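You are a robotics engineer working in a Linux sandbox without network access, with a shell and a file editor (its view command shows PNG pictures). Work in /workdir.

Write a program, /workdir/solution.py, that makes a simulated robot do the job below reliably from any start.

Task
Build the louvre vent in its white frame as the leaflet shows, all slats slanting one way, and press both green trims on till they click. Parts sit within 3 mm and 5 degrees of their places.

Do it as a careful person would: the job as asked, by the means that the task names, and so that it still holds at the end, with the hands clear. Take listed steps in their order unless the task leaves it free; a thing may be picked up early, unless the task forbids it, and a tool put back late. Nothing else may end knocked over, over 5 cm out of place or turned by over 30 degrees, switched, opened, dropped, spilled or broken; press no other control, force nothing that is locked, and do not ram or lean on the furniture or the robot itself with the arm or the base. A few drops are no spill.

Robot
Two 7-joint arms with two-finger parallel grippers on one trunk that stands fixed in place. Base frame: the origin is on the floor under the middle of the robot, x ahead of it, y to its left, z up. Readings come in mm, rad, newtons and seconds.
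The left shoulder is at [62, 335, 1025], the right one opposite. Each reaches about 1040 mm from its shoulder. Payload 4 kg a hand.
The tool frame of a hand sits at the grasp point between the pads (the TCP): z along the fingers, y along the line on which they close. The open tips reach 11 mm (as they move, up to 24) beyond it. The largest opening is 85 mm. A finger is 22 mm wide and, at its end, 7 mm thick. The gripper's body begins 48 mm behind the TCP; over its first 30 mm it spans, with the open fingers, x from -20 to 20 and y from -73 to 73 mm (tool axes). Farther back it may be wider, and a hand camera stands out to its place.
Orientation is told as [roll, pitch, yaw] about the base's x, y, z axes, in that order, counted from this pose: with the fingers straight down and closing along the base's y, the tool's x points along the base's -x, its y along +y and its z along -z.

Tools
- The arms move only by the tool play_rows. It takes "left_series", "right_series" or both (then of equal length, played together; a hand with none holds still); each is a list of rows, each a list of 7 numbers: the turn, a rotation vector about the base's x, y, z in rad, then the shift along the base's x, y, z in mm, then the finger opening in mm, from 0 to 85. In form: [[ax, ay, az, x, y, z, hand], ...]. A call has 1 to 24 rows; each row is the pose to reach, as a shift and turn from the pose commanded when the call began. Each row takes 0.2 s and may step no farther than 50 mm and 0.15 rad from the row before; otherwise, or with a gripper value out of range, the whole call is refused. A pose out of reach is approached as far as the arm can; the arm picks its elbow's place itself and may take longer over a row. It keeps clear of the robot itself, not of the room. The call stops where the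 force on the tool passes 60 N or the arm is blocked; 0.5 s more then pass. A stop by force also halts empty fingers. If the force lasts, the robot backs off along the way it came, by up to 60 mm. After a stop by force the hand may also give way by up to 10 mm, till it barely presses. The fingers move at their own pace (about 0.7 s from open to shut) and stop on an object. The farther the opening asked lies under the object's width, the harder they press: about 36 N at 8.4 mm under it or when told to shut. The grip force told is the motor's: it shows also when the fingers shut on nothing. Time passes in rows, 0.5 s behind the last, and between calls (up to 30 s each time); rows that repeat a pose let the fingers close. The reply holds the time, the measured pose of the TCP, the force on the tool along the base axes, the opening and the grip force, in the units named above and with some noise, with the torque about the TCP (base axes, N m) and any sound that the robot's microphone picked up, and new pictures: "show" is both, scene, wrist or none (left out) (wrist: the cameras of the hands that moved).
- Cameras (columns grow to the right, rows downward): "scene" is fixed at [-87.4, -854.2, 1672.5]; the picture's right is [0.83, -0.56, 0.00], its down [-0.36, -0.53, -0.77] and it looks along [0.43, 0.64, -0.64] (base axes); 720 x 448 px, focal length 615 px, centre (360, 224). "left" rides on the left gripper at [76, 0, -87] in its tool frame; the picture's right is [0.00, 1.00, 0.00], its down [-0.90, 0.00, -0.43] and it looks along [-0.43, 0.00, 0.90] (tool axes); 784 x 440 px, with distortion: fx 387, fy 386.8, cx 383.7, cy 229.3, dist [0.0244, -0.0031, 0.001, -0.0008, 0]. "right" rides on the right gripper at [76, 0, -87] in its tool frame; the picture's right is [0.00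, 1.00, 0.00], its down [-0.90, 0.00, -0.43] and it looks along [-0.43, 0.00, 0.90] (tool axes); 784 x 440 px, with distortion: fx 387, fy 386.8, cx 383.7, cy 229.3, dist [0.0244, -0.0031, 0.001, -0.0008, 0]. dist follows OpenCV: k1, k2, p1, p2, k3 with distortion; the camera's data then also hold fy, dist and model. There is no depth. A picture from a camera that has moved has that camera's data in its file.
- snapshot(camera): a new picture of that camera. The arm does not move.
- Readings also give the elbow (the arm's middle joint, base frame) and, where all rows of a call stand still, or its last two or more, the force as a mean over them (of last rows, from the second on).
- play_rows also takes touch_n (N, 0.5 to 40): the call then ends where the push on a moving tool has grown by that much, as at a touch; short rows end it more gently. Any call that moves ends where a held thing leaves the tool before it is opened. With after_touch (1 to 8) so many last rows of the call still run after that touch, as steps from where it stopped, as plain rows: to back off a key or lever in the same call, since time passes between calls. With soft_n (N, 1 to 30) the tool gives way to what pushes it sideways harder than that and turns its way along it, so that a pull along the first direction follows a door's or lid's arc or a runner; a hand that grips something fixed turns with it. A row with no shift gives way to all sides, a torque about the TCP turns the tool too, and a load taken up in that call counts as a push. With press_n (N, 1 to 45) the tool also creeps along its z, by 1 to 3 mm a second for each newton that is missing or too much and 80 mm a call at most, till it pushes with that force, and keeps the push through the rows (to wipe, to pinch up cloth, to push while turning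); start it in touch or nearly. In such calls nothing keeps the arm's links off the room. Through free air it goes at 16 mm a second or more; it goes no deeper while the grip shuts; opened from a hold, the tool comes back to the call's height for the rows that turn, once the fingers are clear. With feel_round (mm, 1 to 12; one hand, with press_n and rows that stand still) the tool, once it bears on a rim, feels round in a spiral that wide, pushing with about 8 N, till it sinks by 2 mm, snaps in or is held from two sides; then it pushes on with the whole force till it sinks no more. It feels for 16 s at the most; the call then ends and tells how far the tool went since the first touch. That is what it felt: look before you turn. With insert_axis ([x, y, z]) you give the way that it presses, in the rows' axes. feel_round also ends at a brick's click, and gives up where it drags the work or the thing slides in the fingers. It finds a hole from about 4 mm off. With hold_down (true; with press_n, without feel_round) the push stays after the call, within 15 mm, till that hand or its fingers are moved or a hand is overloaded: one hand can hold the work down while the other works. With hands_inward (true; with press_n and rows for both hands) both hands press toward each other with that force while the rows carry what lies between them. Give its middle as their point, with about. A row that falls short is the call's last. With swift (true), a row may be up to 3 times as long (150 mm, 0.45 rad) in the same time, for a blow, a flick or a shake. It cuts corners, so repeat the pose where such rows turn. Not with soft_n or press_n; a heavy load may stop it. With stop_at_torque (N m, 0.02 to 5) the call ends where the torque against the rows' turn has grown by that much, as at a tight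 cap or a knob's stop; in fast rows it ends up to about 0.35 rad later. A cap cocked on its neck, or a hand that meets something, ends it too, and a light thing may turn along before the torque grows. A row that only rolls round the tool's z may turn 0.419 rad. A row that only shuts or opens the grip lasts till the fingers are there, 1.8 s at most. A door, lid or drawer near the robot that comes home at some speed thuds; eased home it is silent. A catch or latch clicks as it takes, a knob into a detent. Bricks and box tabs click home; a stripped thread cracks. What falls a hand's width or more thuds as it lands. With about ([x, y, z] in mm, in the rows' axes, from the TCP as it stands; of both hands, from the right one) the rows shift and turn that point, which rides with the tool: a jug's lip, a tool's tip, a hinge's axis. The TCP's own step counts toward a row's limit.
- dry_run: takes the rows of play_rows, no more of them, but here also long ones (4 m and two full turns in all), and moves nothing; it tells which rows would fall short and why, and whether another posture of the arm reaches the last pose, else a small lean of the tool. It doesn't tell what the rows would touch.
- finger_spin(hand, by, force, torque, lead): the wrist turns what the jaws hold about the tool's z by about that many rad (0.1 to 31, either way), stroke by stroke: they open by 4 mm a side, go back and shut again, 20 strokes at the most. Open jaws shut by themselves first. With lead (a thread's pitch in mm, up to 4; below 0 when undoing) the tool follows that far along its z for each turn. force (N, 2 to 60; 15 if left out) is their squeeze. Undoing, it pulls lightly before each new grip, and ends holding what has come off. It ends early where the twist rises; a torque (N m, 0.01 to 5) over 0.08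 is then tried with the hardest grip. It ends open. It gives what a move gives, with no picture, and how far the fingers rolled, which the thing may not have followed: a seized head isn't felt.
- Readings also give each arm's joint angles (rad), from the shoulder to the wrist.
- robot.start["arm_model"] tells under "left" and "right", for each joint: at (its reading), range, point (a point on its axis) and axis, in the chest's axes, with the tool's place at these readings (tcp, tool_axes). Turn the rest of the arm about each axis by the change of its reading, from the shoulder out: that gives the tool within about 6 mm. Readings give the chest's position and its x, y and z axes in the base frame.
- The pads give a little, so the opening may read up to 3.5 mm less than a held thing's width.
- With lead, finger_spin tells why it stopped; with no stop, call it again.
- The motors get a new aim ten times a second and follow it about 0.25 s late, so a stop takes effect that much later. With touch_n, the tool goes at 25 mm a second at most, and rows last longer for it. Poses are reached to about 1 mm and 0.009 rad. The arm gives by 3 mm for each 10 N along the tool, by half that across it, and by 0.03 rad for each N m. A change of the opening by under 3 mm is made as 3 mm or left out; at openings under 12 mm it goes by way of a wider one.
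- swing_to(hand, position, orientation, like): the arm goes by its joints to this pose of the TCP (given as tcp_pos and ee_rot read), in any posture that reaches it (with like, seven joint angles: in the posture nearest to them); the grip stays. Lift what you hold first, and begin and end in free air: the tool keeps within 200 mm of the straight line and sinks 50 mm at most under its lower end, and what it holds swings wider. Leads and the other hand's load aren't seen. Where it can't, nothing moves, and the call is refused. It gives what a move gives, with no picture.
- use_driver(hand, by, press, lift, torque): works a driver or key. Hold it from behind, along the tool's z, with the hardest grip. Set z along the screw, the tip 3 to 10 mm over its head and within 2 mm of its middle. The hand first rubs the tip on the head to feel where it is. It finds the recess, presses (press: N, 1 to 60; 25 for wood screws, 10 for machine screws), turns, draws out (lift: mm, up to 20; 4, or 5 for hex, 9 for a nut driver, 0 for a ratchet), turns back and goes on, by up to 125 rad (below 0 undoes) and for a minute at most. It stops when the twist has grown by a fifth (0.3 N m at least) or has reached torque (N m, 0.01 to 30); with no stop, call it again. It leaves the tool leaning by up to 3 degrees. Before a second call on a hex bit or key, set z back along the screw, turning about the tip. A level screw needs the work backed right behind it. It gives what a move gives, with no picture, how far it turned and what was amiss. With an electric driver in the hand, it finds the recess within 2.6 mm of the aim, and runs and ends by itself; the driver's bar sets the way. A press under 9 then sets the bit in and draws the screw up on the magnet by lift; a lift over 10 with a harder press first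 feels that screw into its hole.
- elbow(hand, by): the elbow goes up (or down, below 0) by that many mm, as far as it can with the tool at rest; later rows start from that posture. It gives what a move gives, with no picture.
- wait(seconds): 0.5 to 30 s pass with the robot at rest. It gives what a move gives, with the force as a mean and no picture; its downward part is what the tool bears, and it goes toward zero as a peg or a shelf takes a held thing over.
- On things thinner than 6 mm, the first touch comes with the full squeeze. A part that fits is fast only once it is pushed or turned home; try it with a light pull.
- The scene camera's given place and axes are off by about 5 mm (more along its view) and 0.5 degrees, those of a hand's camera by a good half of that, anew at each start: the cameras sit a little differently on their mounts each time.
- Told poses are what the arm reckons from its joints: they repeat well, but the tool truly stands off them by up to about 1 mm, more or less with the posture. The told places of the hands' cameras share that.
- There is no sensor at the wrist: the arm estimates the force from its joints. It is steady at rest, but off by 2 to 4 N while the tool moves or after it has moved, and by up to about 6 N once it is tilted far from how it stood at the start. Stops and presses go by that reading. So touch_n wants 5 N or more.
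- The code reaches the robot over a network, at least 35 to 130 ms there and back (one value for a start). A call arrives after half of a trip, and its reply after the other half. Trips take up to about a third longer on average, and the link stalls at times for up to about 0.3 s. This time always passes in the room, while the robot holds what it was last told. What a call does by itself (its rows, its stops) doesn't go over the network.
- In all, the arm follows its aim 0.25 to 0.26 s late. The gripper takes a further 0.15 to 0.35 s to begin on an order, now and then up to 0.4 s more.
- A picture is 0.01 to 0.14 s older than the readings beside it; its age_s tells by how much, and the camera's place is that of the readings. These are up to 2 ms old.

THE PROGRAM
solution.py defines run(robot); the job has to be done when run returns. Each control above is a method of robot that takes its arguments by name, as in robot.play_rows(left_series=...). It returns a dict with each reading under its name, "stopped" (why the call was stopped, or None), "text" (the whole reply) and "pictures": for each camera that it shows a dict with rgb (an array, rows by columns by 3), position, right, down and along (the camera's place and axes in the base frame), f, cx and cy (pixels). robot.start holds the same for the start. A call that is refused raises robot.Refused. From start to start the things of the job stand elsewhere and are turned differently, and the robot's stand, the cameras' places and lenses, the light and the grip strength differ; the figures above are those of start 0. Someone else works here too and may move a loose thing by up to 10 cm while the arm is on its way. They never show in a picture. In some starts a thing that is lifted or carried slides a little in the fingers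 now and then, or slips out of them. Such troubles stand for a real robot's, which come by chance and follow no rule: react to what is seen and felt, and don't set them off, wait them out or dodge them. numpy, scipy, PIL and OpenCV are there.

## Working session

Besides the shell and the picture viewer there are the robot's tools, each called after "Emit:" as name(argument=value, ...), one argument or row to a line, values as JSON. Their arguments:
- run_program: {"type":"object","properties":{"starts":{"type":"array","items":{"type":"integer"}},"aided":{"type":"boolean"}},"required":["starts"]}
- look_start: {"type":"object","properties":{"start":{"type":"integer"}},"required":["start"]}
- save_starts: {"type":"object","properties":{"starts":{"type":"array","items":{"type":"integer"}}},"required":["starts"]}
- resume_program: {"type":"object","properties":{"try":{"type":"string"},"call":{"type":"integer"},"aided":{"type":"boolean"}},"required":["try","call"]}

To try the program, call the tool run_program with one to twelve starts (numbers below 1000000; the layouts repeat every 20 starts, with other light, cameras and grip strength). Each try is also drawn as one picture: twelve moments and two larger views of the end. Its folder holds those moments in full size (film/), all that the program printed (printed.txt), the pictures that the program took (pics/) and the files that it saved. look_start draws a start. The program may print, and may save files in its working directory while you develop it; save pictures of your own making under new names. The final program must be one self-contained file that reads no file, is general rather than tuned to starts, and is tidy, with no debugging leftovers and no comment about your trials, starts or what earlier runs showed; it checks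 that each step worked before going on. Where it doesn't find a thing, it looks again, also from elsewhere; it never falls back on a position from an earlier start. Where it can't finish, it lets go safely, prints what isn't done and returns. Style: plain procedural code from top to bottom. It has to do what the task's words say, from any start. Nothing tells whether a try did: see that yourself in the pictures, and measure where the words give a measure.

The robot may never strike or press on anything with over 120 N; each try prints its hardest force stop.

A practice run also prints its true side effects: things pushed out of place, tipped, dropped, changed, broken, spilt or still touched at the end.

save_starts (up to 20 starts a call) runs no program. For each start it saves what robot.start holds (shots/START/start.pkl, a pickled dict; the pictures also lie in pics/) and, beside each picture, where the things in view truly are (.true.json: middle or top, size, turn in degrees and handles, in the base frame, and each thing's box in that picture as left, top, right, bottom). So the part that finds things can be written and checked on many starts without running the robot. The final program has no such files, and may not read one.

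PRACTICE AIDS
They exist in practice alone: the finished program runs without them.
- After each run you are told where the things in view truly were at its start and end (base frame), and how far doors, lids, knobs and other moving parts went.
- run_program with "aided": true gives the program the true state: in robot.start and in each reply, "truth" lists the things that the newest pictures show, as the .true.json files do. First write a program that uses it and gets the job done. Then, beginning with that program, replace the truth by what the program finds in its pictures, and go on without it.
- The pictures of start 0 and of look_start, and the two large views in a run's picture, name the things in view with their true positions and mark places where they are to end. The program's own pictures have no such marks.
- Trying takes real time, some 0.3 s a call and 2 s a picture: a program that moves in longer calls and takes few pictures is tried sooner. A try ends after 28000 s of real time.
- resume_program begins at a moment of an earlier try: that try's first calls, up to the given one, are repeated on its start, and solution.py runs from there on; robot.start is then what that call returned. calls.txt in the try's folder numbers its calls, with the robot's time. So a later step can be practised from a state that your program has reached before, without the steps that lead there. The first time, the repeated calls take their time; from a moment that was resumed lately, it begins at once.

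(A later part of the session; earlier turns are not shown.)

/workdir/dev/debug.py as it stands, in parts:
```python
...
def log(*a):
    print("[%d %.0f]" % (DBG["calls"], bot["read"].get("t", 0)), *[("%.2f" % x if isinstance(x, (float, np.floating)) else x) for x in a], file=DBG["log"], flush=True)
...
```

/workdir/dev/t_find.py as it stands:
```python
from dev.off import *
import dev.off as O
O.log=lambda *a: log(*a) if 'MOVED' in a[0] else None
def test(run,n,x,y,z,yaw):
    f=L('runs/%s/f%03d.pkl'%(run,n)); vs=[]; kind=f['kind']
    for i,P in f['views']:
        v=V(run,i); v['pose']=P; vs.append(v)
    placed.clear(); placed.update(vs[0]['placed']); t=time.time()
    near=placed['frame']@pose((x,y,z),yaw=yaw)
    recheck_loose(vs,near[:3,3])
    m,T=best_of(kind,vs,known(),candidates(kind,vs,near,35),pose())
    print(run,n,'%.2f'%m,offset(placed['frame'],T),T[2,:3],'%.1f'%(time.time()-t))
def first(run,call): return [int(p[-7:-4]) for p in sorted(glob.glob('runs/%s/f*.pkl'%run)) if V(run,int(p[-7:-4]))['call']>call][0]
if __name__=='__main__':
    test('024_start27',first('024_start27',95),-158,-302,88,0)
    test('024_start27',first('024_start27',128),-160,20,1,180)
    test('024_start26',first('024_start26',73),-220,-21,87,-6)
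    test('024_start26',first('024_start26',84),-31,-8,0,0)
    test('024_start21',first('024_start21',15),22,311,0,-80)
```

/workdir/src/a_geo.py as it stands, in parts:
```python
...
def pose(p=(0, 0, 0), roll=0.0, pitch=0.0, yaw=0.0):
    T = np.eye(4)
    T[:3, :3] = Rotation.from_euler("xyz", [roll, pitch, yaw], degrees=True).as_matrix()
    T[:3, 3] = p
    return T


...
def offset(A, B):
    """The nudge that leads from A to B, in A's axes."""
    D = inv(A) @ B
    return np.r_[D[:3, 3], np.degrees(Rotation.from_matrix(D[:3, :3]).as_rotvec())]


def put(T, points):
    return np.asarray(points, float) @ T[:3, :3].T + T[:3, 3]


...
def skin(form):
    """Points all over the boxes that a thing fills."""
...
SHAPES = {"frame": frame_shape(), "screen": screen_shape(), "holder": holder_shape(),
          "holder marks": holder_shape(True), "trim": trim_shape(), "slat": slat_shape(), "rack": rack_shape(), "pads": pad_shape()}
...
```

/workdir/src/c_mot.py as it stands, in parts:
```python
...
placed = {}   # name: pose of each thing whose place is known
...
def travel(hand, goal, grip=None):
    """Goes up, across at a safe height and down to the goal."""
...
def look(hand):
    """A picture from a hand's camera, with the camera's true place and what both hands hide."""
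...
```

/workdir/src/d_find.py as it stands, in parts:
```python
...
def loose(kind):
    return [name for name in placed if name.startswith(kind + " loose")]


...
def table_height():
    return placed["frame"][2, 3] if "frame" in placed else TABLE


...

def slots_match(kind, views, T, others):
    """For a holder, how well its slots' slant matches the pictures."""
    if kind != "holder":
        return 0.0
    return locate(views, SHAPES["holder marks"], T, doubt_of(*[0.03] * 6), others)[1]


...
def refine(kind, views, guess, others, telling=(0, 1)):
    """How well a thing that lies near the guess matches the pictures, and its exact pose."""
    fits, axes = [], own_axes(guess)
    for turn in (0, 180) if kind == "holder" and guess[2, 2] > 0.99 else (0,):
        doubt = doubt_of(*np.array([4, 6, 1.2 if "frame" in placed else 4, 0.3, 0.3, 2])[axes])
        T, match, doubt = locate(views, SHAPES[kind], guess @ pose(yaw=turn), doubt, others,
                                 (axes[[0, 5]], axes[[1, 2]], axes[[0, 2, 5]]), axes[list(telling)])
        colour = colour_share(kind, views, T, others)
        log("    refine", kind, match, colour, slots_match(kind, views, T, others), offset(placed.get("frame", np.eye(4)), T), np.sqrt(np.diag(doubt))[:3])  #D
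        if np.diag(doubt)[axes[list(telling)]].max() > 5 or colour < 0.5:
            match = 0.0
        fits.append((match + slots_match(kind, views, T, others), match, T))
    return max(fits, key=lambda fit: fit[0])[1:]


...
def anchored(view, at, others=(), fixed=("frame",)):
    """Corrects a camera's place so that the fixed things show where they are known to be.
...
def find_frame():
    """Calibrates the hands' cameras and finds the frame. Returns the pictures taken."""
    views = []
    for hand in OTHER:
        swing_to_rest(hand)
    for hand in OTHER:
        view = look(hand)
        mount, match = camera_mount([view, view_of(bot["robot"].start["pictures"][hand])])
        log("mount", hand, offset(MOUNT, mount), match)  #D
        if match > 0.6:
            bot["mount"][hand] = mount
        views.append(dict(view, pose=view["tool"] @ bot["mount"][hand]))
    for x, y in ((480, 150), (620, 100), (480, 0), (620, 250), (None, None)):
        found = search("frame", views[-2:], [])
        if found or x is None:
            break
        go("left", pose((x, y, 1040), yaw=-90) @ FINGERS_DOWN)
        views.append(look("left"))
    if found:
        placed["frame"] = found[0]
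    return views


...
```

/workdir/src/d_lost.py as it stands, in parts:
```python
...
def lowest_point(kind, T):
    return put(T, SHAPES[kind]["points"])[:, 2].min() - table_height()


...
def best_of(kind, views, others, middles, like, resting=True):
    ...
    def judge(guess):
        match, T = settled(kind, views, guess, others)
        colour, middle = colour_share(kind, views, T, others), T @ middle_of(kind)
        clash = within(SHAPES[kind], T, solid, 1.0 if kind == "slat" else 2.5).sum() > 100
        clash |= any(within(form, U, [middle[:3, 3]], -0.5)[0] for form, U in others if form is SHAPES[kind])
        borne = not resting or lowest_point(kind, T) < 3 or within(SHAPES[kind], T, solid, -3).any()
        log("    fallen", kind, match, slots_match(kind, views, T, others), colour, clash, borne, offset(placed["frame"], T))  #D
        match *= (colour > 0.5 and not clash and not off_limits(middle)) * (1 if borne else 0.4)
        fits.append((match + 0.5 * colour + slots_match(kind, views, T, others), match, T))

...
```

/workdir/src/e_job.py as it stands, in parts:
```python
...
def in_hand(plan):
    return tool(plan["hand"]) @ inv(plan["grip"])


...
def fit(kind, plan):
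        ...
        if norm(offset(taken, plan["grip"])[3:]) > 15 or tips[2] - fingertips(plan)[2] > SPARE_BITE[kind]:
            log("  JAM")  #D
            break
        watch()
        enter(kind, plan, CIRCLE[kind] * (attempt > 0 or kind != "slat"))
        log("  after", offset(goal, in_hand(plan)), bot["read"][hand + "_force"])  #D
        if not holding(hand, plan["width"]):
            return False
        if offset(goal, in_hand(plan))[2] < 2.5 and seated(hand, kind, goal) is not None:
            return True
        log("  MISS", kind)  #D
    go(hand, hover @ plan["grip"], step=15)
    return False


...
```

View /workdir/m0.png

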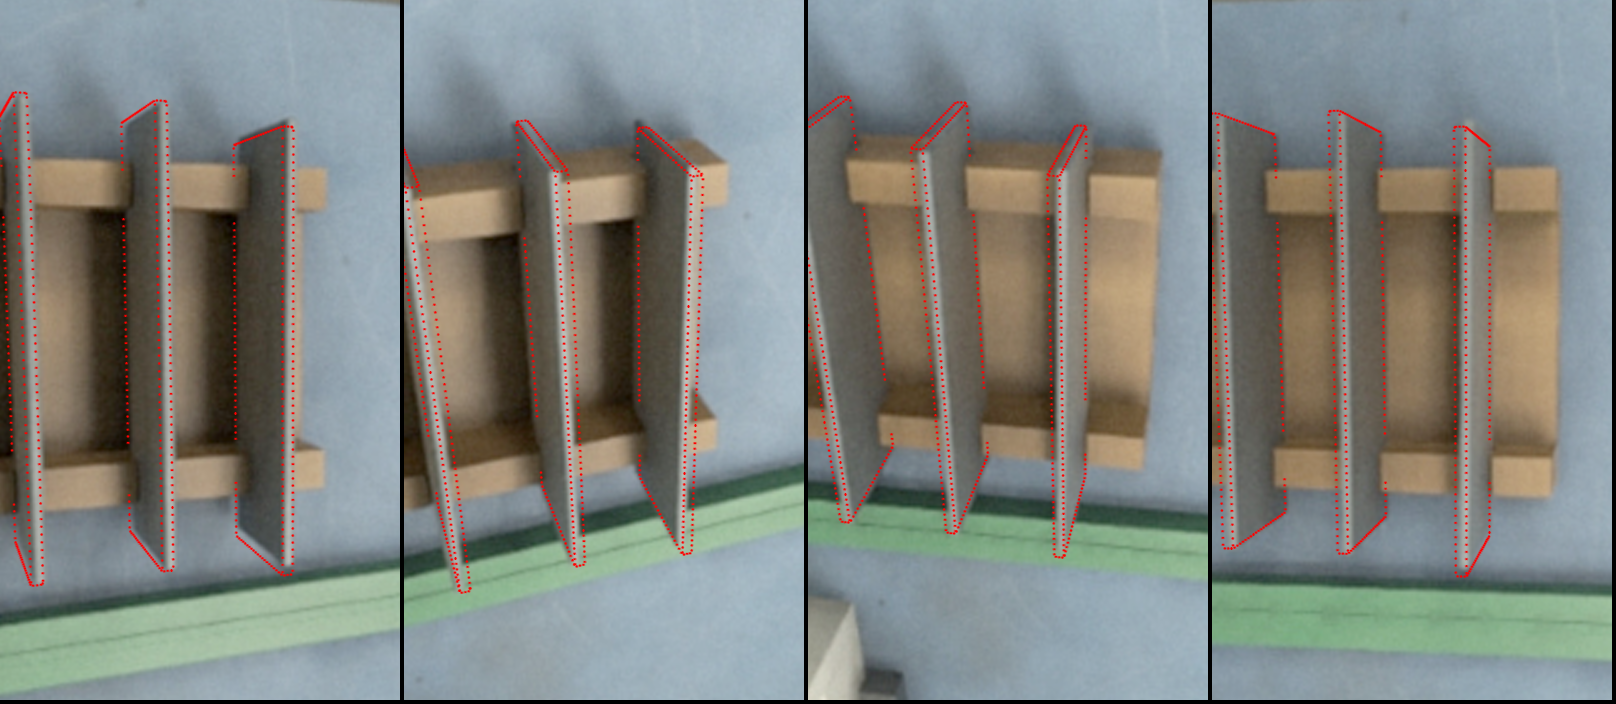

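```bash
cd /workdir && python3 - <<'E'
from dev.ed import *
sub(l,'return put(T, SHAPES[kind]["points"])[:, 2].min() - table_height()','return put(T, skin(SHAPES[kind]))[:, 2].min() - table_height()')
sub(l,'''    views = []
    for T in stops:
        travel(hand, T, 85)
        views.append(anchored(look(hand), placed["frame"])[0])''','''    views = []
    for T in stops:
        travel(hand, T, 85)
        views.append(anchored(look(hand), pose(spot), (), ["frame"] + loose("slat"))[0])''')
sub(d,'''def slots_match(''','''def credible(match, colour):
    """Whether a find has its proper colour; with well matching edges, a little of it will do."""
    return colour > (0.15 if match > 0.7 else 0.5)


def slots_match(''')
sub(d,'> 5 or colour < 0.5:','> 5 or not credible(match, colour):')
sub(l,'(colour > 0.5 and not clash','(credible(match, colour) and not clash')
sub(l,'match + 0.5 * colour + slots','match + 0.25 * colour + slots')
sub(e,'if offset(goal, in_hand(plan))[2] < 2.5 and seated','if offset(goal, in_hand(plan))[2] < 8 and seated')
sub('dev/t_find.py',"v=V(run,i); v['pose']=P; vs.append(v)","v=V(run,i); vs.append(v)")
sub('dev/t_find.py',"    recheck_loose","    vs=[anchored(v,pose(np.r_[near[:2,3],table_height()+20]),(),['frame']+loose('slat'))[0] for v in vs]\n    recheck_loose")
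E
python3 - <<'E' | sed 's/  */ /g' | cut -c1-150
from dev.t_find import *
k=[0]
def lg(*a):
    if 'fallen' in a[0] or 'anchor' in a[0]:
        k[0]+=1
        if k[0]<8: log(*a)
O.log=lg
test('024_start27',44,-160,20,1,180); k[0]=0
test('024_start27',35,-158,-302,88,0); k[0]=0
test('024_start21',8,22,311,0,-80); k[0]=0
test('024_start29',first('024_start29',253),79,-301,92,29); k[0]=0
test('024_start20',first('024_start20',185),-21,-302,88,0); k[0]=0
E
```

```text
 anchor 44 0.80 [-0.08 -0.08 -0.67 0.16 0.05 -0.11] [0.12 0.32 0.44 0.08 0.13 0.02]
 anchor 45 0.66 [ 0.27 -0.18 -0.21 0.06 0.02 0.11] [0.12 0.18 0.58 0.17 0.18 0.06]
 anchor 46 0.70 [ 0.68 -0.4 -0.28 0.06 0.03 0.12] [0.22 0.19 0.45 0.11 0.15 0.07]
 anchor 47 0.82 [-0.01 -0.06 -0.4 0.28 0.05 0.01] [0.27 0.21 0.4 0.06 0.11 0.05]
 fallen slat 0.77 0.00 0.18 False True [-160.25 19.85 0.16 -0.21 0.07 -0.03]
 fallen slat 0.77 0.00 0.18 False True [-160.24 19.83 0.2 -0.27 0.07 -0.02]
 fallen slat 0.52 0.00 0.10 False True [-153.04 26.43 4.85 3.56 -7.43 -1.57]
024_start27 44 0.77 [-160.25 19.85 0.16 -0.21 0.07 -0.03] [-0. -0. 1.] 21.5
 anchor 35 0.52 [ 1.22 -0.34 0.1 -0.08 -0.09 0.03] [0.05 0.2 0.29 0.16 0.09 0.05]
 anchor 36 0.58 [ 1.57 -0.03 -0.01 -0.1 -0.04 -0.03] [0.05 0.17 0.28 0.1 0.09 0.05]
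 anchor 37 0.54 [ 1.48 -0.13 -0.38 -0.03 -0.02 -0.11] [0.16 0.17 0.33 0.09 0.07 0.05]
 anchor 38 0.86 [ 1.25 -0.59 -0.75 -0.01 -0.07 -0.07] [0.16 0.2 0.36 0.12 0.08 0.07]
 fallen slat 0.55 0.00 0.92 False True [-158.18 -299.73 0.12 -0.11 0.44 -0.4 ]
 fallen slat 0.61 0.00 0.96 False True [-158.22 -299.78 7.12 -0.57 0.5 -0.27]
 fallen slat 0.55 0.00 0.94 False True [-151.41 -299.64 5.59 -1.13 -10.02 0.05]
024_start27 35 0.65 [-157.93 -299.75 7.52 -0.41 0.21 -0.39] [-0. -0.01 1. ] 22.9
 anchor 8 0.64 [ 0.08 0.5 -0.45 0.02 -0.02 0.09] [0.25 0.6 0.43 0.05 0.13 0.03]
 anchor 9 0.90 [ 0.59 0.62 -0.26 0.04 0.02 -0.01] [0.39 0.49 0.55 0.16 0.16 0.1 ]
 anchor 10 0.90 [ 0.63 0.48 -0.27 0.11 0.06 -0.02] [0.42 0.55 0.5 0.15 0.14 0.13]
 anchor 11 0.70 [ 0.54 0.95 -0.74 -0.15 -0.06 0.03] [0.32 0.64 0.39 0.05 0.13 0.04]
 fallen screen 0.47 0.00 0.43 False True [ 4.8 310.48 -0.37 0.55 -1.61 -80.07]
 fallen screen 0.90 0.00 0.51 False True [-36.15 305.79 1.02 -0.25 -0.43 -81.49]
 fallen screen 0.90 0.00 0.51 False True [-36.15 305.79 1.02 -0.25 -0.43 -81.49]
024_start21 8 0.90 [-36.15 305.79 1.02 -0.25 -0.43 -81.49] [0.01 0. 1. ] 19.5
 anchor 84 0.69 [ 0.24 0.23 -0.04 0.01 0. -0.1 ] [0.41 0.46 0.64 0.18 0.18 0.14]
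 anchor 85 0.88 [ 0.45 0.34 0.01 0.02 0.02 -0.04] [0.42 0.53 0.53 0.17 0.16 0.13]
 anchor 86 0.92 [ 0.35 -0.08 0.03 0.03 0.05 -0.07] [0.43 0.54 0.52 0.17 0.17 0.16]
 anchor 87 0.89 [ 0.35 -0.09 0.04 0.02 0.02 -0.05] [0.49 0.46 0.61 0.18 0.19 0.17]
 fallen slat 0.21 0.00 0.47 False True [ 78.2 -299.54 0.09 -0.13 -0.8 29.35]
 fallen slat 0.81 0.00 0.99 False True [ 79.14 -301.32 23.65 -0.12 -0.9 12.77]
 fallen slat 0.81 0.00 0.99 False True [ 79.14 -301.31 23.63 -0.1 -0.9 12.77]
024_start29 84 0.82 [ 79.17 -301.35 23.49 -0.27 -0.85 12.77] [ 0.01 -0.01 1. ] 22.1
 anchor 63 0.84 [ 0.51 0.13 -0. 0.03 -0.03 0.06] [0.09 0.18 0.36 0.15 0.13 0.06]
 anchor 64 0.83 [ 0.71 -0.19 -0.24 0.04 0. 0.03] [0.07 0.23 0.34 0.12 0.12 0.04]
 anchor 65 0.76 [ 0.55 0.24 -0.4 0.15 -0.06 -0.01] [0.16 0.19 0.36 0.12 0.12 0.06]
 anchor 66 0.82 [ 0.35 0.55 -0.42 0.13 -0.12 0.01] [0.14 0.18 0.33 0.15 0.13 0.07]
 fallen slat 0.70 0.00 0.96 False True [ -22.82 -295.58 3.7 -0.14 1.45 0.17]
 fallen slat 0.83 0.00 0.95 False True [ -22.62 -295.37 8.83 -0.52 0.07 0.15]
 fallen slat 0.72 0.00 0.95 False True [ -21.48 -295.09 3.62 -0.27 -4.23 0.14]
024_start20 63 0.83 [ -22.62 -295.37 8.83 -0.52 0.07 0.15] [-0. -0.01 1. ] 20.6
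```

```bash
cd /workdir && ls && cat dev/build.sh dev/final.sh && wc -l src/*.py && cat src/a_geo.py src/b_vis.py
```

```text
__pycache__
all.txt
dev
m0.png
m1.png
m2.png
pics
runs
shots
solution.py
src
src_018
src_022
start0
t.py
#!/bin/bash
# usage: build.sh [extra file]  (dev build)
cd /workdir
cat src/a_geo.py dev/debug.py src/b_vis.py src/c_mot.py $(ls src/d_*.py src/e_*.py) $1 | sed -E 's/^( *)[^ ].*  #R (.*)$/\1\2/' > solution.py
python3 -m py_compile solution.py
#!/bin/bash
cd /workdir
cat src/a_geo.py src/b_vis.py src/c_mot.py $(ls src/d_*.py src/e_*.py) | grep -v '  #D$' | sed -E 's/  #R .*$//' > solution.py
python3 -m py_compile solution.py; python3 -m pyflakes solution.py 2>/dev/null; wc -l solution.py
  201 src/a_geo.py
  206 src/b_vis.py
  163 src/c_mot.py
  188 src/d_find.py
  231 src/d_lost.py
  542 src/e_job.py
 1531 total
"""Builds the louvre vent: screen, two slat holders, eight slats, two trims.

Lengths are in mm and angles in degrees; a pose is a 4 x 4 matrix. In a part's own axes x runs
across it, y along it and z up from its underside. The frame's x points away from the robot.
"""
import itertools

import cv2
import numpy as np
from scipy.spatial import cKDTree
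from scipy.spatial.transform import Rotation

inv = np.linalg.inv
norm = np.linalg.norm


# ---------------------------------------------------------------- poses

def pose(p=(0, 0, 0), roll=0.0, pitch=0.0, yaw=0.0):
    T = np.eye(4)
    T[:3, :3] = Rotation.from_euler("xyz", [roll, pitch, yaw], degrees=True).as_matrix()
    T[:3, 3] = p
    return T


def nudge(d):
    """The pose for three shifts and a rotation vector."""
    T = np.eye(4)
    T[:3, :3] = Rotation.from_rotvec(np.radians(d[3:])).as_matrix()
    T[:3, 3] = d[:3]
    return T


def offset(A, B):
    """The nudge that leads from A to B, in A's axes."""
    D = inv(A) @ B
    return np.r_[D[:3, 3], np.degrees(Rotation.from_matrix(D[:3, :3]).as_rotvec())]


def put(T, points):
    return np.asarray(points, float) @ T[:3, :3].T + T[:3, 3]


def shifted(T, by):
    return pose(by) @ T


def raised(T, by):
    return T @ pose((0, 0, by))


def wrap(angle):
    return (angle + 180) % 360 - 180


def heading(v):
    return np.degrees(np.arctan2(v[1], v[0]))


# ---------------------------------------------------------------- shapes

def loop(corners):
    return list(zip(corners, corners[1:] + corners[:1]))


def mirrored(pairs, axes=(0, 1)):
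    for axis in axes:
        flip = 1 - 2 * np.eye(3)[axis]
        pairs = pairs + [(flip * p, flip * q) for p, q in pairs]
    return pairs


def box_edges(lo, hi):
    corners = list(itertools.product(*zip(lo, hi)))
    return [(corners[i], corners[i | b]) for i in range(8) for b in (1, 2, 4) if not i & b]


def shape(edges, boxes, step=3.0, colour=None):
    """Points along a thing's edges, to match with pictures, and the boxes that it fills."""
    points, tangents = [], []
    for p, q in np.array(edges, float):
        length = norm(q - p)
        n = max(1, int(length / (step if length > 30 else step / 2)))
        points += [p + (q - p) * (k + 0.5) / n for k in range(n)]
        tangents += [(q - p) / length] * n
    return {"points": np.array(points), "tangents": np.array(tangents), "colour": colour,
            "boxes": np.sort(np.array(boxes, float).reshape(-1, 2, 3), axis=1)}


def merged(things, at):
    """Several things, given as (shape, pose), as one shape in the axes of a pose."""
    parts = [(form, inv(at) @ T) for form, T in things]
    return {"points": np.concatenate([put(T, form["points"]) for form, T in parts]),
            "tangents": np.concatenate([form["tangents"] @ T[:3, :3].T for form, T in parts]), "parts": parts}


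def skin(form):
    """Points all over the boxes that a thing fills."""
    if "skin" not in form:
        points = []
        for (lo, hi), axis in itertools.product(form["boxes"], range(3)):
            ticks = [np.linspace(a, b, 2 if k == axis else int((b - a) / 3) + 2) for k, (a, b) in enumerate(zip(lo, hi))]
            points.append(np.stack(np.meshgrid(*ticks), -1).reshape(-1, 3))
        form["skin"] = np.concatenate(points)
    return form["skin"]


def within(form, T, points, margin):
    """Which of the points lie in a thing at T, deeper than the margin."""
    P = put(inv(T), points)[:, None]
    return ((P > form["boxes"][:, 0] + margin) & (P < form["boxes"][:, 1] - margin)).all(2).any(1)


def frame_shape():
    edges = [((65, 0, 36), (65, 143, 36)), ((62, 0, 36), (62, 140, 36)),
             ((0, 143, 36), (44, 143, 36)), ((0, 140, 36), (44, 140, 36)),
             ((44.7, 139, 36), (44.7, 132, 36)), ((48, 139, 36), (48, 132, 36)),
             ((44.7, 132, 36), (48, 132, 36)), ((34, 0, 3), (34, 128, 3)), ((0, 128, 3), (34, 128, 3)),
             ((65, 157, 0), (65, 157, POST_TOP)), ((65, 143, 36), (65, 143, POST_TOP)),
             ((44, 157, 12), (44, 157, POST_TOP)), ((44, 143, 36), (44, 143, POST_TOP))]
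    edges += loop([(44, 143, POST_TOP), (65, 143, POST_TOP), (65, 157, POST_TOP), (44, 157, POST_TOP)])
    boxes = [((62, 0, 0), (65, 143, 36)), ((0, 140, 0), (65, 143, 36)), ((44, 143, 0), (65, 157, POST_TOP)),
             ((44.7, 132, 0), (48, 140, 36)), ((34, 0, 0), (65, 143, 3)), ((0, 128, 0), (65, 143, 3)),
             ((51.5, 147, 0), (57.5, 153, PIN_TOP)), ((65, 78, 0), (82, 122, 12)), ((0, 143, 0), (30, 160, 12))]
    return shape(mirrored(edges), mirrored(boxes))


def screen_shape():
    edges = [((43, 0, 3), (43, 138.5, 3)), ((0, 138.5, 3), (43, 138.5, 3)),
             ((6, 0, 18), (6, 130, 18)), ((0, 130, 18), (6, 130, 18))]
    return shape(mirrored(edges), [((-43, -138.5, 0), (43, 138.5, 3)), ((-6, -130, 0), (6, 130, 18))])


def holder_shape(telling=False):
    """The slots' mouths lean toward -y. With telling, only the edges that show which way round it is."""
    slope = np.tan(np.radians(SLANT))
    middles = FIRST_SLOT - SLOT_PITCH * np.arange(8)
    edges = [((x, y + side + 6 * slope, 38), (x, y + side + 18 * slope, 26))
             for y, x, side in itertools.product(middles, (-6, 6), (-2.35, 2.35))]
    edges += [(p, q) for p, q in box_edges((-6, -139, 0), (6, 139, 44)) if p[1] == q[1]]
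    if not telling:
        edges += mirrored([((6, -139, 0), (6, 139, 0))], (0,))
        for a, b in zip(np.r_[139, middles - 4.9], np.r_[middles + 2.35, -139]):
            edges += [(p, q) for p, q in loop([(-6, a, 44), (6, a, 44), (6, b, 44), (-6, b, 44)])
                      if abs(p[1] + q[1]) < 278]
    return shape(edges, [((-6, -139, 0), (6, 139, 44))], colour="dark")


def trim_shape():
    edges = box_edges((-10.5, -157, 0), (10.5, 157, 12))
    ring = [(3.6 * np.cos(a), 150 + 3.6 * np.sin(a), 12) for a in np.radians(np.arange(0, 360, 30))]
    return shape(edges + mirrored(loop(ring), (1,)), [((-10.5, -157, 0), (10.5, 157, 12))], colour="green")


def slat_shape():
    box = (-1.5, -60.5, 0), (1.5, 60.5, 42)
    return shape(box_edges(*box), [box], step=2.0)


def rack_shape():
    boxes = mirrored([((-139, 0, 0), (139, 45, 7.5)), ((-139, 34, 0), (139, 45, 22))], (1,))
    return shape([e for box in boxes for e in box_edges(*box)], boxes, step=6.0)


def pad_shape():
    """The edges of the wide open finger pads, in the tool's axes."""
    edges = [((11, 44.16, -26), (11, 44.16, 9)), ((11, 49.3, -26), (11, 49.3, 9)),
             ((11, 44.7, -27), (11, 48.8, -27)), ((11, 44.2, 10.3), (11, 48.8, 10.3)),
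             ((-11, 42.75, -15), (-11, 42.75, 7)), ((7, 42.5, 10.1), (-5, 42.5, 10.1))]
    return shape(mirrored(edges, (1,)), [], step=1.0)


def tip_reach(opening):
    """How far the fingertips reach beyond the TCP."""
    return np.sqrt(57.5 ** 2 - (opening / 2 - 5.7) ** 2) - 33.7


def hand_boxes(opening):
    """One half of a hand: four boxes of the finger, then the body, the wrist and the camera."""
    y, tip = opening / 2, tip_reach(opening)
    return np.array([((-11, y, tip - 38), (11, y + 7, tip)), ((-8, y, tip - 20), (8, y + 12, tip - 6)),
                     ((-13, y, tip - 40), (13, y + 18, tip - 20)), ((-14, y + 2, tip - 62), (14, y + 33, tip - 40)),
                     ((-20, 0, -100), (20, 73, -48)), ((-45, 0, -330), (45, 45, -100)),
                     ((45, 0, -170), (100, 30, -100))])


def hand_shape(opening, boxes=7):
    return shape([], mirrored(list(hand_boxes(opening)[:boxes]), (1,)))


SLANT = 32.5        # the slots' lean from upright
SLOT_PITCH = 32.0
FIRST_SLOT = 109.85  # the middle of the leftmost slot at the holder's top
SLOT_DEPTH = 25.5   # from there along the slot to a seated slat's lower edge
FLOOR, WALL_TOP, POST_TOP, PIN_TOP = 3.0, 36.0, 62.6, 70.0
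RACK_SLOTS = [pose((34 * (k - 3.5), 0, 8)) for k in range(8)]
SHAPES = {"frame": frame_shape(), "screen": screen_shape(), "holder": holder_shape(),
          "holder marks": holder_shape(True), "trim": trim_shape(), "slat": slat_shape(), "rack": rack_shape(), "pads": pad_shape()}
MOUNT = pose((76, 0, -87), pitch=-25.5) @ pose(yaw=90)   # a hand's camera in its tool axes
FINGERS_DOWN = pose(pitch=180)
HAND = hand_shape(85)


# ---------------------------------------------------------------- matching shapes with pictures

def view_of(picture):
    T = pose(picture["position"])
    axes = np.array([picture["right"], picture["down"], picture["along"]]).T
    T[:3, :3] = Rotation.from_matrix(axes).as_matrix()
    return {"pose": T, "image": cv2.GaussianBlur(picture["rgb"].astype(np.float32), (0, 0), 0.6),
            "focal": np.array([picture["f"], picture.get("fy", picture["f"])]),
            "centre": np.array([picture["cx"], picture["cy"]]),
            "dist": picture.get("dist", np.zeros(5)), "hands": []}


def pixels(view, T, points):
    """Where the points of a thing at T show in the picture, and which of them lie inside it."""
    C = put(inv(view["pose"]) @ T, points)
    depth = np.maximum(C[..., 2], 1.0)
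    x, y = np.clip(C[..., 0] / depth, -2, 2), np.clip(C[..., 1] / depth, -2, 2)
    k1, k2, p1, p2, k3 = view["dist"]
    r2 = x * x + y * y
    gain = 1 + r2 * (k1 + r2 * (k2 + r2 * k3))
    u = x * gain + 2 * p1 * x * y + p2 * (r2 + 2 * x * x)
    v = y * gain + p1 * (r2 + 2 * y * y) + 2 * p2 * x * y
    q = np.stack([u, v], -1) * view["focal"] + view["centre"]
    size = np.array(view["image"].shape[1::-1])
    return q, (C[..., 2] > 20) & (q > 3).all(-1) & (q < size - 4).all(-1)


def hidden(view, T, points, things, margin=0.0):
    """Which points of a thing at T lie behind the things, given as (shape, pose)."""
    behind = np.zeros(len(points), bool)
    for other, at in things:
        P = put(inv(at) @ T, points)
        ray = put(inv(at), view["pose"][:3, 3]) - P
        ray[np.abs(ray) < 1e-9] = 1e-9
        for lo, hi in other["boxes"]:
            a, b = (lo - margin - P) / ray, (hi + margin - P) / ray
            near, far = np.minimum(a, b).max(1), np.maximum(a, b).min(1)
            behind |= (near < far) & (far > 0) & (near < 1)
    return behind


def scan(view, form, T, reach, others):
    """The picture's contrast across each visible edge point, in half pixels out to reach."""
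    q, ok = pixels(view, T, form["points"])
    P, D, q = form["points"][ok], form["tangents"][ok], q[ok]
    along = pixels(view, T, P + D)[0] - q
    distance = norm(put(T, P) - view["pose"][:3, 3], axis=1)
    ok = norm(along, axis=1) > 0.25 * view["focal"][0] / distance
    itself = [(part, T @ at) for part, at in form.get("parts", [(form, np.eye(4))])]
    ok &= ~hidden(view, T, P, itself + list(others), -0.15) & ~hidden(view, T, P, view["hands"], 0.5)
    P, q, along = P[ok], q[ok], along[ok] / norm(along[ok], axis=1, keepdims=True)
    across = along[:, ::-1] * [1, -1]
    steps = np.arange(-reach - 0.5, reach + 0.75, 0.5)
    strip = np.zeros((len(P), len(steps), 3), np.float32)
    for side in range(-2, 3) if len(P) else ():
        grid = ((q + side * along)[:, None] + steps[:, None] * across[:, None]).astype(np.float32)
        strip += cv2.remap(view["image"], grid, None, cv2.INTER_CUBIC, borderMode=cv2.BORDER_REPLICATE) / 5
    contrast = norm(strip[:, 2:] - strip[:, :-2], axis=-1)
    if form.get("colour") and len(P):
        grid = (q[:, None] + steps[1:-1, None] * across[:, None]).astype(np.float32)
        mask = cv2.remap(colour_masks(view)[form["colour"]].astype(np.float32), grid, None, cv2.INTER_LINEAR)
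        contrast *= 0.03 + 0.97 * cv2.dilate(mask, np.ones((1, 9), np.uint8))
    level = strip[:, 1:-1].mean(-1) + 40
    moves = [((pixels(view, T @ nudge(0.1 * d), P)[0] - q) * across).sum(1) / 0.1 for d in np.eye(6)]
    return contrast, level, np.array(moves).T


def scan_all(views, form, T, reach, others):
    return [np.concatenate(part) for part in zip(*[scan(v, form, T, reach, others) for v in views])]


def nearest_edges(contrast, level, within):
    """For each edge point, the distance in pixels to the picture's edge, and how far to trust it."""
    steps = (np.arange(contrast.shape[1]) - contrast.shape[1] // 2) / 2
    merit = np.zeros(contrast.shape)
    mid = contrast[:, 1:-1]
    merit[:, 1:-1] = mid * (mid >= contrast[:, :-2]) * (mid > contrast[:, 2:])
    merit *= np.exp(-(steps / within) ** 2) * (np.abs(steps) <= within)
    i, k = np.arange(len(contrast)), np.clip(merit.argmax(1), 1, len(steps) - 2)
    a, b, c = contrast[i, k - 1], contrast[i, k], contrast[i, k + 1]
    miss = steps[k] + np.clip(0.25 * (a - c) / np.minimum(a - 2 * b + c, -1e-6), -0.5, 0.5)
    return miss, np.clip((b / level[i, k] - 0.02) / 0.04, 0, 1) * (merit[i, k] > 0)


def sweep(views, form, T, axes, span, others):
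    """Tries a grid of nudges along some axes, ever finer, for the one that lays most edges on edges."""
    for _ in range(4):
        moves = scan_all(views, form, T, 1, others)[2][:, axes]
        if len(moves) < 10:
            break
        swing = np.maximum(np.percentile(np.abs(moves), 98, axis=0) * span, 0.1)
        step = max(0.6, (np.prod(2 * swing) / 6000) ** (1 / len(axes)))
        reach = int(min(swing.sum(), 120)) + 3
        contrast, level, moves = scan_all(views, form, T, reach, others)
        response = contrast / (contrast + 0.08 * level)
        response = cv2.dilate(response, np.ones((1, 2 * int(step) + 1), np.uint8))
        response[:, [0, -1]] = response.mean()
        ticks = np.ceil(swing / step)
        grid = np.array(list(itertools.product(*[np.arange(-n, n + 1) / n for n in ticks])))
        index = np.rint(2 * (grid * span @ moves[:, axes].T + reach)).astype(int).clip(0, 4 * reach)
        score = response[np.arange(len(response)), index].mean(1) - 0.002 * (grid ** 2).sum(1)
        best = np.zeros(6)
        best[axes] = grid[score.argmax()] * span
        T = T @ nudge(best)
        if step <= 0.6:
            break
        span = np.minimum(span, 2 * span / ticks)
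    return T


def doubt_of(*spreads):
    return np.diag(np.square(spreads, dtype=float))


def locate(views, form, guess, doubt, others=(), stages=(), telling=(0, 1)):
    """Fits a shape's edges to pictures, from a guess whose doubt is a covariance in its own axes.

    Returns the pose, the doubt that is left, and between them the share of the visible edge points
    that match: of all, and of those that tell about each of the telling axes, whichever is least.
    """
    T = guess
    for axes in stages:
        T = sweep(views, form, T, axes, 2 * np.sqrt(np.diag(doubt))[axes], others)
    for within in (3.0, 2.0, 1.5, 1.5):
        contrast, level, moves = scan_all(views, form, T, 4, others)
        if len(moves) < 10:
            return guess, 0.0, doubt
        miss, trust = nearest_edges(contrast, level, within)
        d, pull = np.zeros(6), inv(doubt) @ offset(T, guess)
        for _ in range(5):
            weight = 0.3 * trust / (1 + (3 * (miss - moves @ d) / within) ** 2)
            stiffness = moves.T @ (moves * weight[:, None]) + inv(doubt)
            d = np.linalg.solve(stiffness, moves.T @ (weight * miss) + pull)
        T = T @ nudge(d)
    hits, say = trust * (np.abs(miss - moves @ d) < 0.8), moves[:, list(telling)] ** 2 + 1e-3
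    return T, min([hits.mean(), *(hits @ say / say.sum(0))]), inv(stiffness)


def camera_mount(views):
    """A hand camera's true place in the tool's axes, from pictures of the wide open fingers."""
    views = [dict(v, pose=MOUNT, hands=[]) for v in views]
    T, match, _ = locate(views, SHAPES["pads"], np.eye(4), doubt_of(4, 3, 5, 0.3, 0.3, 0.3), (), [[0, 1, 2]])
    return inv(T) @ MOUNT, match


# ---------------------------------------------------------------- finding things on the table

def colour_masks(view):
    """Masks from 0 to 1 of the parts' colours, taken relative to the blue table top."""
    if "masks" not in view:
        r, g, b = np.log(cv2.GaussianBlur(view["image"], (0, 0), 0.7).clip(0, 255) + 6).transpose(2, 0, 1)
        blue, green = b - r, g - (r + b) / 2
        table = blue > np.percentile(blue, 95) - 0.12
        light, blue, green = [c - np.median(c[table]) for c in (g, blue, green)]
        leafy = np.clip((green - 0.08) / 0.12, 0, 1)
        brown = np.clip((-0.5 - blue) / 0.15, 0, 1)
        grey = np.clip((-0.12 - blue) / 0.12, 0, 1) * (1 - leafy) * (1 - brown)
        view["masks"] = {"green": leafy, "brown": brown, "grey": grey,
                         "white": grey * np.clip((light + 0.05) / 0.25, 0, 1),
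                         "dark": np.maximum(grey, np.clip((-0.55 - light) / 0.2, 0, 1) * (1 - leafy) * (1 - brown))
                         * np.clip((0.15 - light) / 0.25, 0, 1)}
    return view["masks"]


def plan_map(views, colour, heights, area, cell, others=()):
    """A map of the table (rows: x, columns: y): 1 where the colour shows at all heights, -1 where
    it doesn't, 0 where no picture tells."""
    xs, ys = np.arange(*area[0], cell), np.arange(*area[1], cell)
    low = np.full(len(xs) * len(ys), np.inf, np.float32)
    for view, z in itertools.product(views, heights):
        P = np.stack(np.broadcast_arrays(xs[:, None], ys, z), -1).reshape(-1, 3)
        q, ok = pixels(view, np.eye(4), P)
        ok[ok] = ~hidden(view, np.eye(4), P[ok], view["hands"] + list(others), 1.0)
        q = np.rint(q[ok]).astype(int)
        low[ok] = np.minimum(low[ok], colour_masks(view)[colour][q[:, 1], q[:, 0]])
    return np.where(np.isinf(low), 0, 2 * low - 1).reshape(len(xs), len(ys)).astype(np.float32)


def rectangles(chart, area, cell, size, hole=(0, 0), rim=7.0, count=3):
    """The best places (score up to 1, x, y, yaw) of a rectangle with a free rim on a map."""
    n = int((np.hypot(*size) / 2 + rim) / cell) + 2
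    gx, gy = np.mgrid[-n:n + 1, -n:n + 1] * cell
    best, turn = np.full(chart.shape, -1.0), np.zeros(chart.shape)
    for yaw in np.arange(-90, 90, 2.0):
        c, s = np.cos(np.radians(yaw)), np.sin(np.radians(yaw))
        u, v = np.abs(c * gx + s * gy), np.abs(c * gy - s * gx)
        out = np.maximum(u - size[0] / 2, v - size[1] / 2)
        within = np.maximum(u - hole[0] / 2, v - hole[1] / 2) < 0
        body = (out <= 0) & ~within
        free = ((out > 2) & (out <= rim + 2)) | within
        ends = (u <= size[0] / 2) & (np.abs(out) < 12) & (v > size[1] / 2 - 12)
        kernel = 0.55 * body / body.sum() - 0.3 * free / free.sum() - 0.15 * ends * np.sign(v - size[1] / 2) / ends.sum()
        score = cv2.filter2D(chart, -1, kernel.astype(np.float32), borderType=cv2.BORDER_CONSTANT)
        turn[score > best] = yaw
        best = np.maximum(best, score)
    found = []
    X, Y = np.mgrid[:chart.shape[0], :chart.shape[1]] * cell
    for _ in range(count):
        i = np.unravel_index(best.argmax(), best.shape)
        found.append((best[i], area[0][0] + X[i], area[1][0] + Y[i], turn[i]))
        c, s = np.cos(np.radians(turn[i])), np.sin(np.radians(turn[i]))
        dx, dy = X - X[i], Y - Y[i]
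        best[(np.abs(c * dx + s * dy) < size[0] * 0.9) & (np.abs(c * dy - s * dx) < size[1] * 0.7)] = -1
    return found
```

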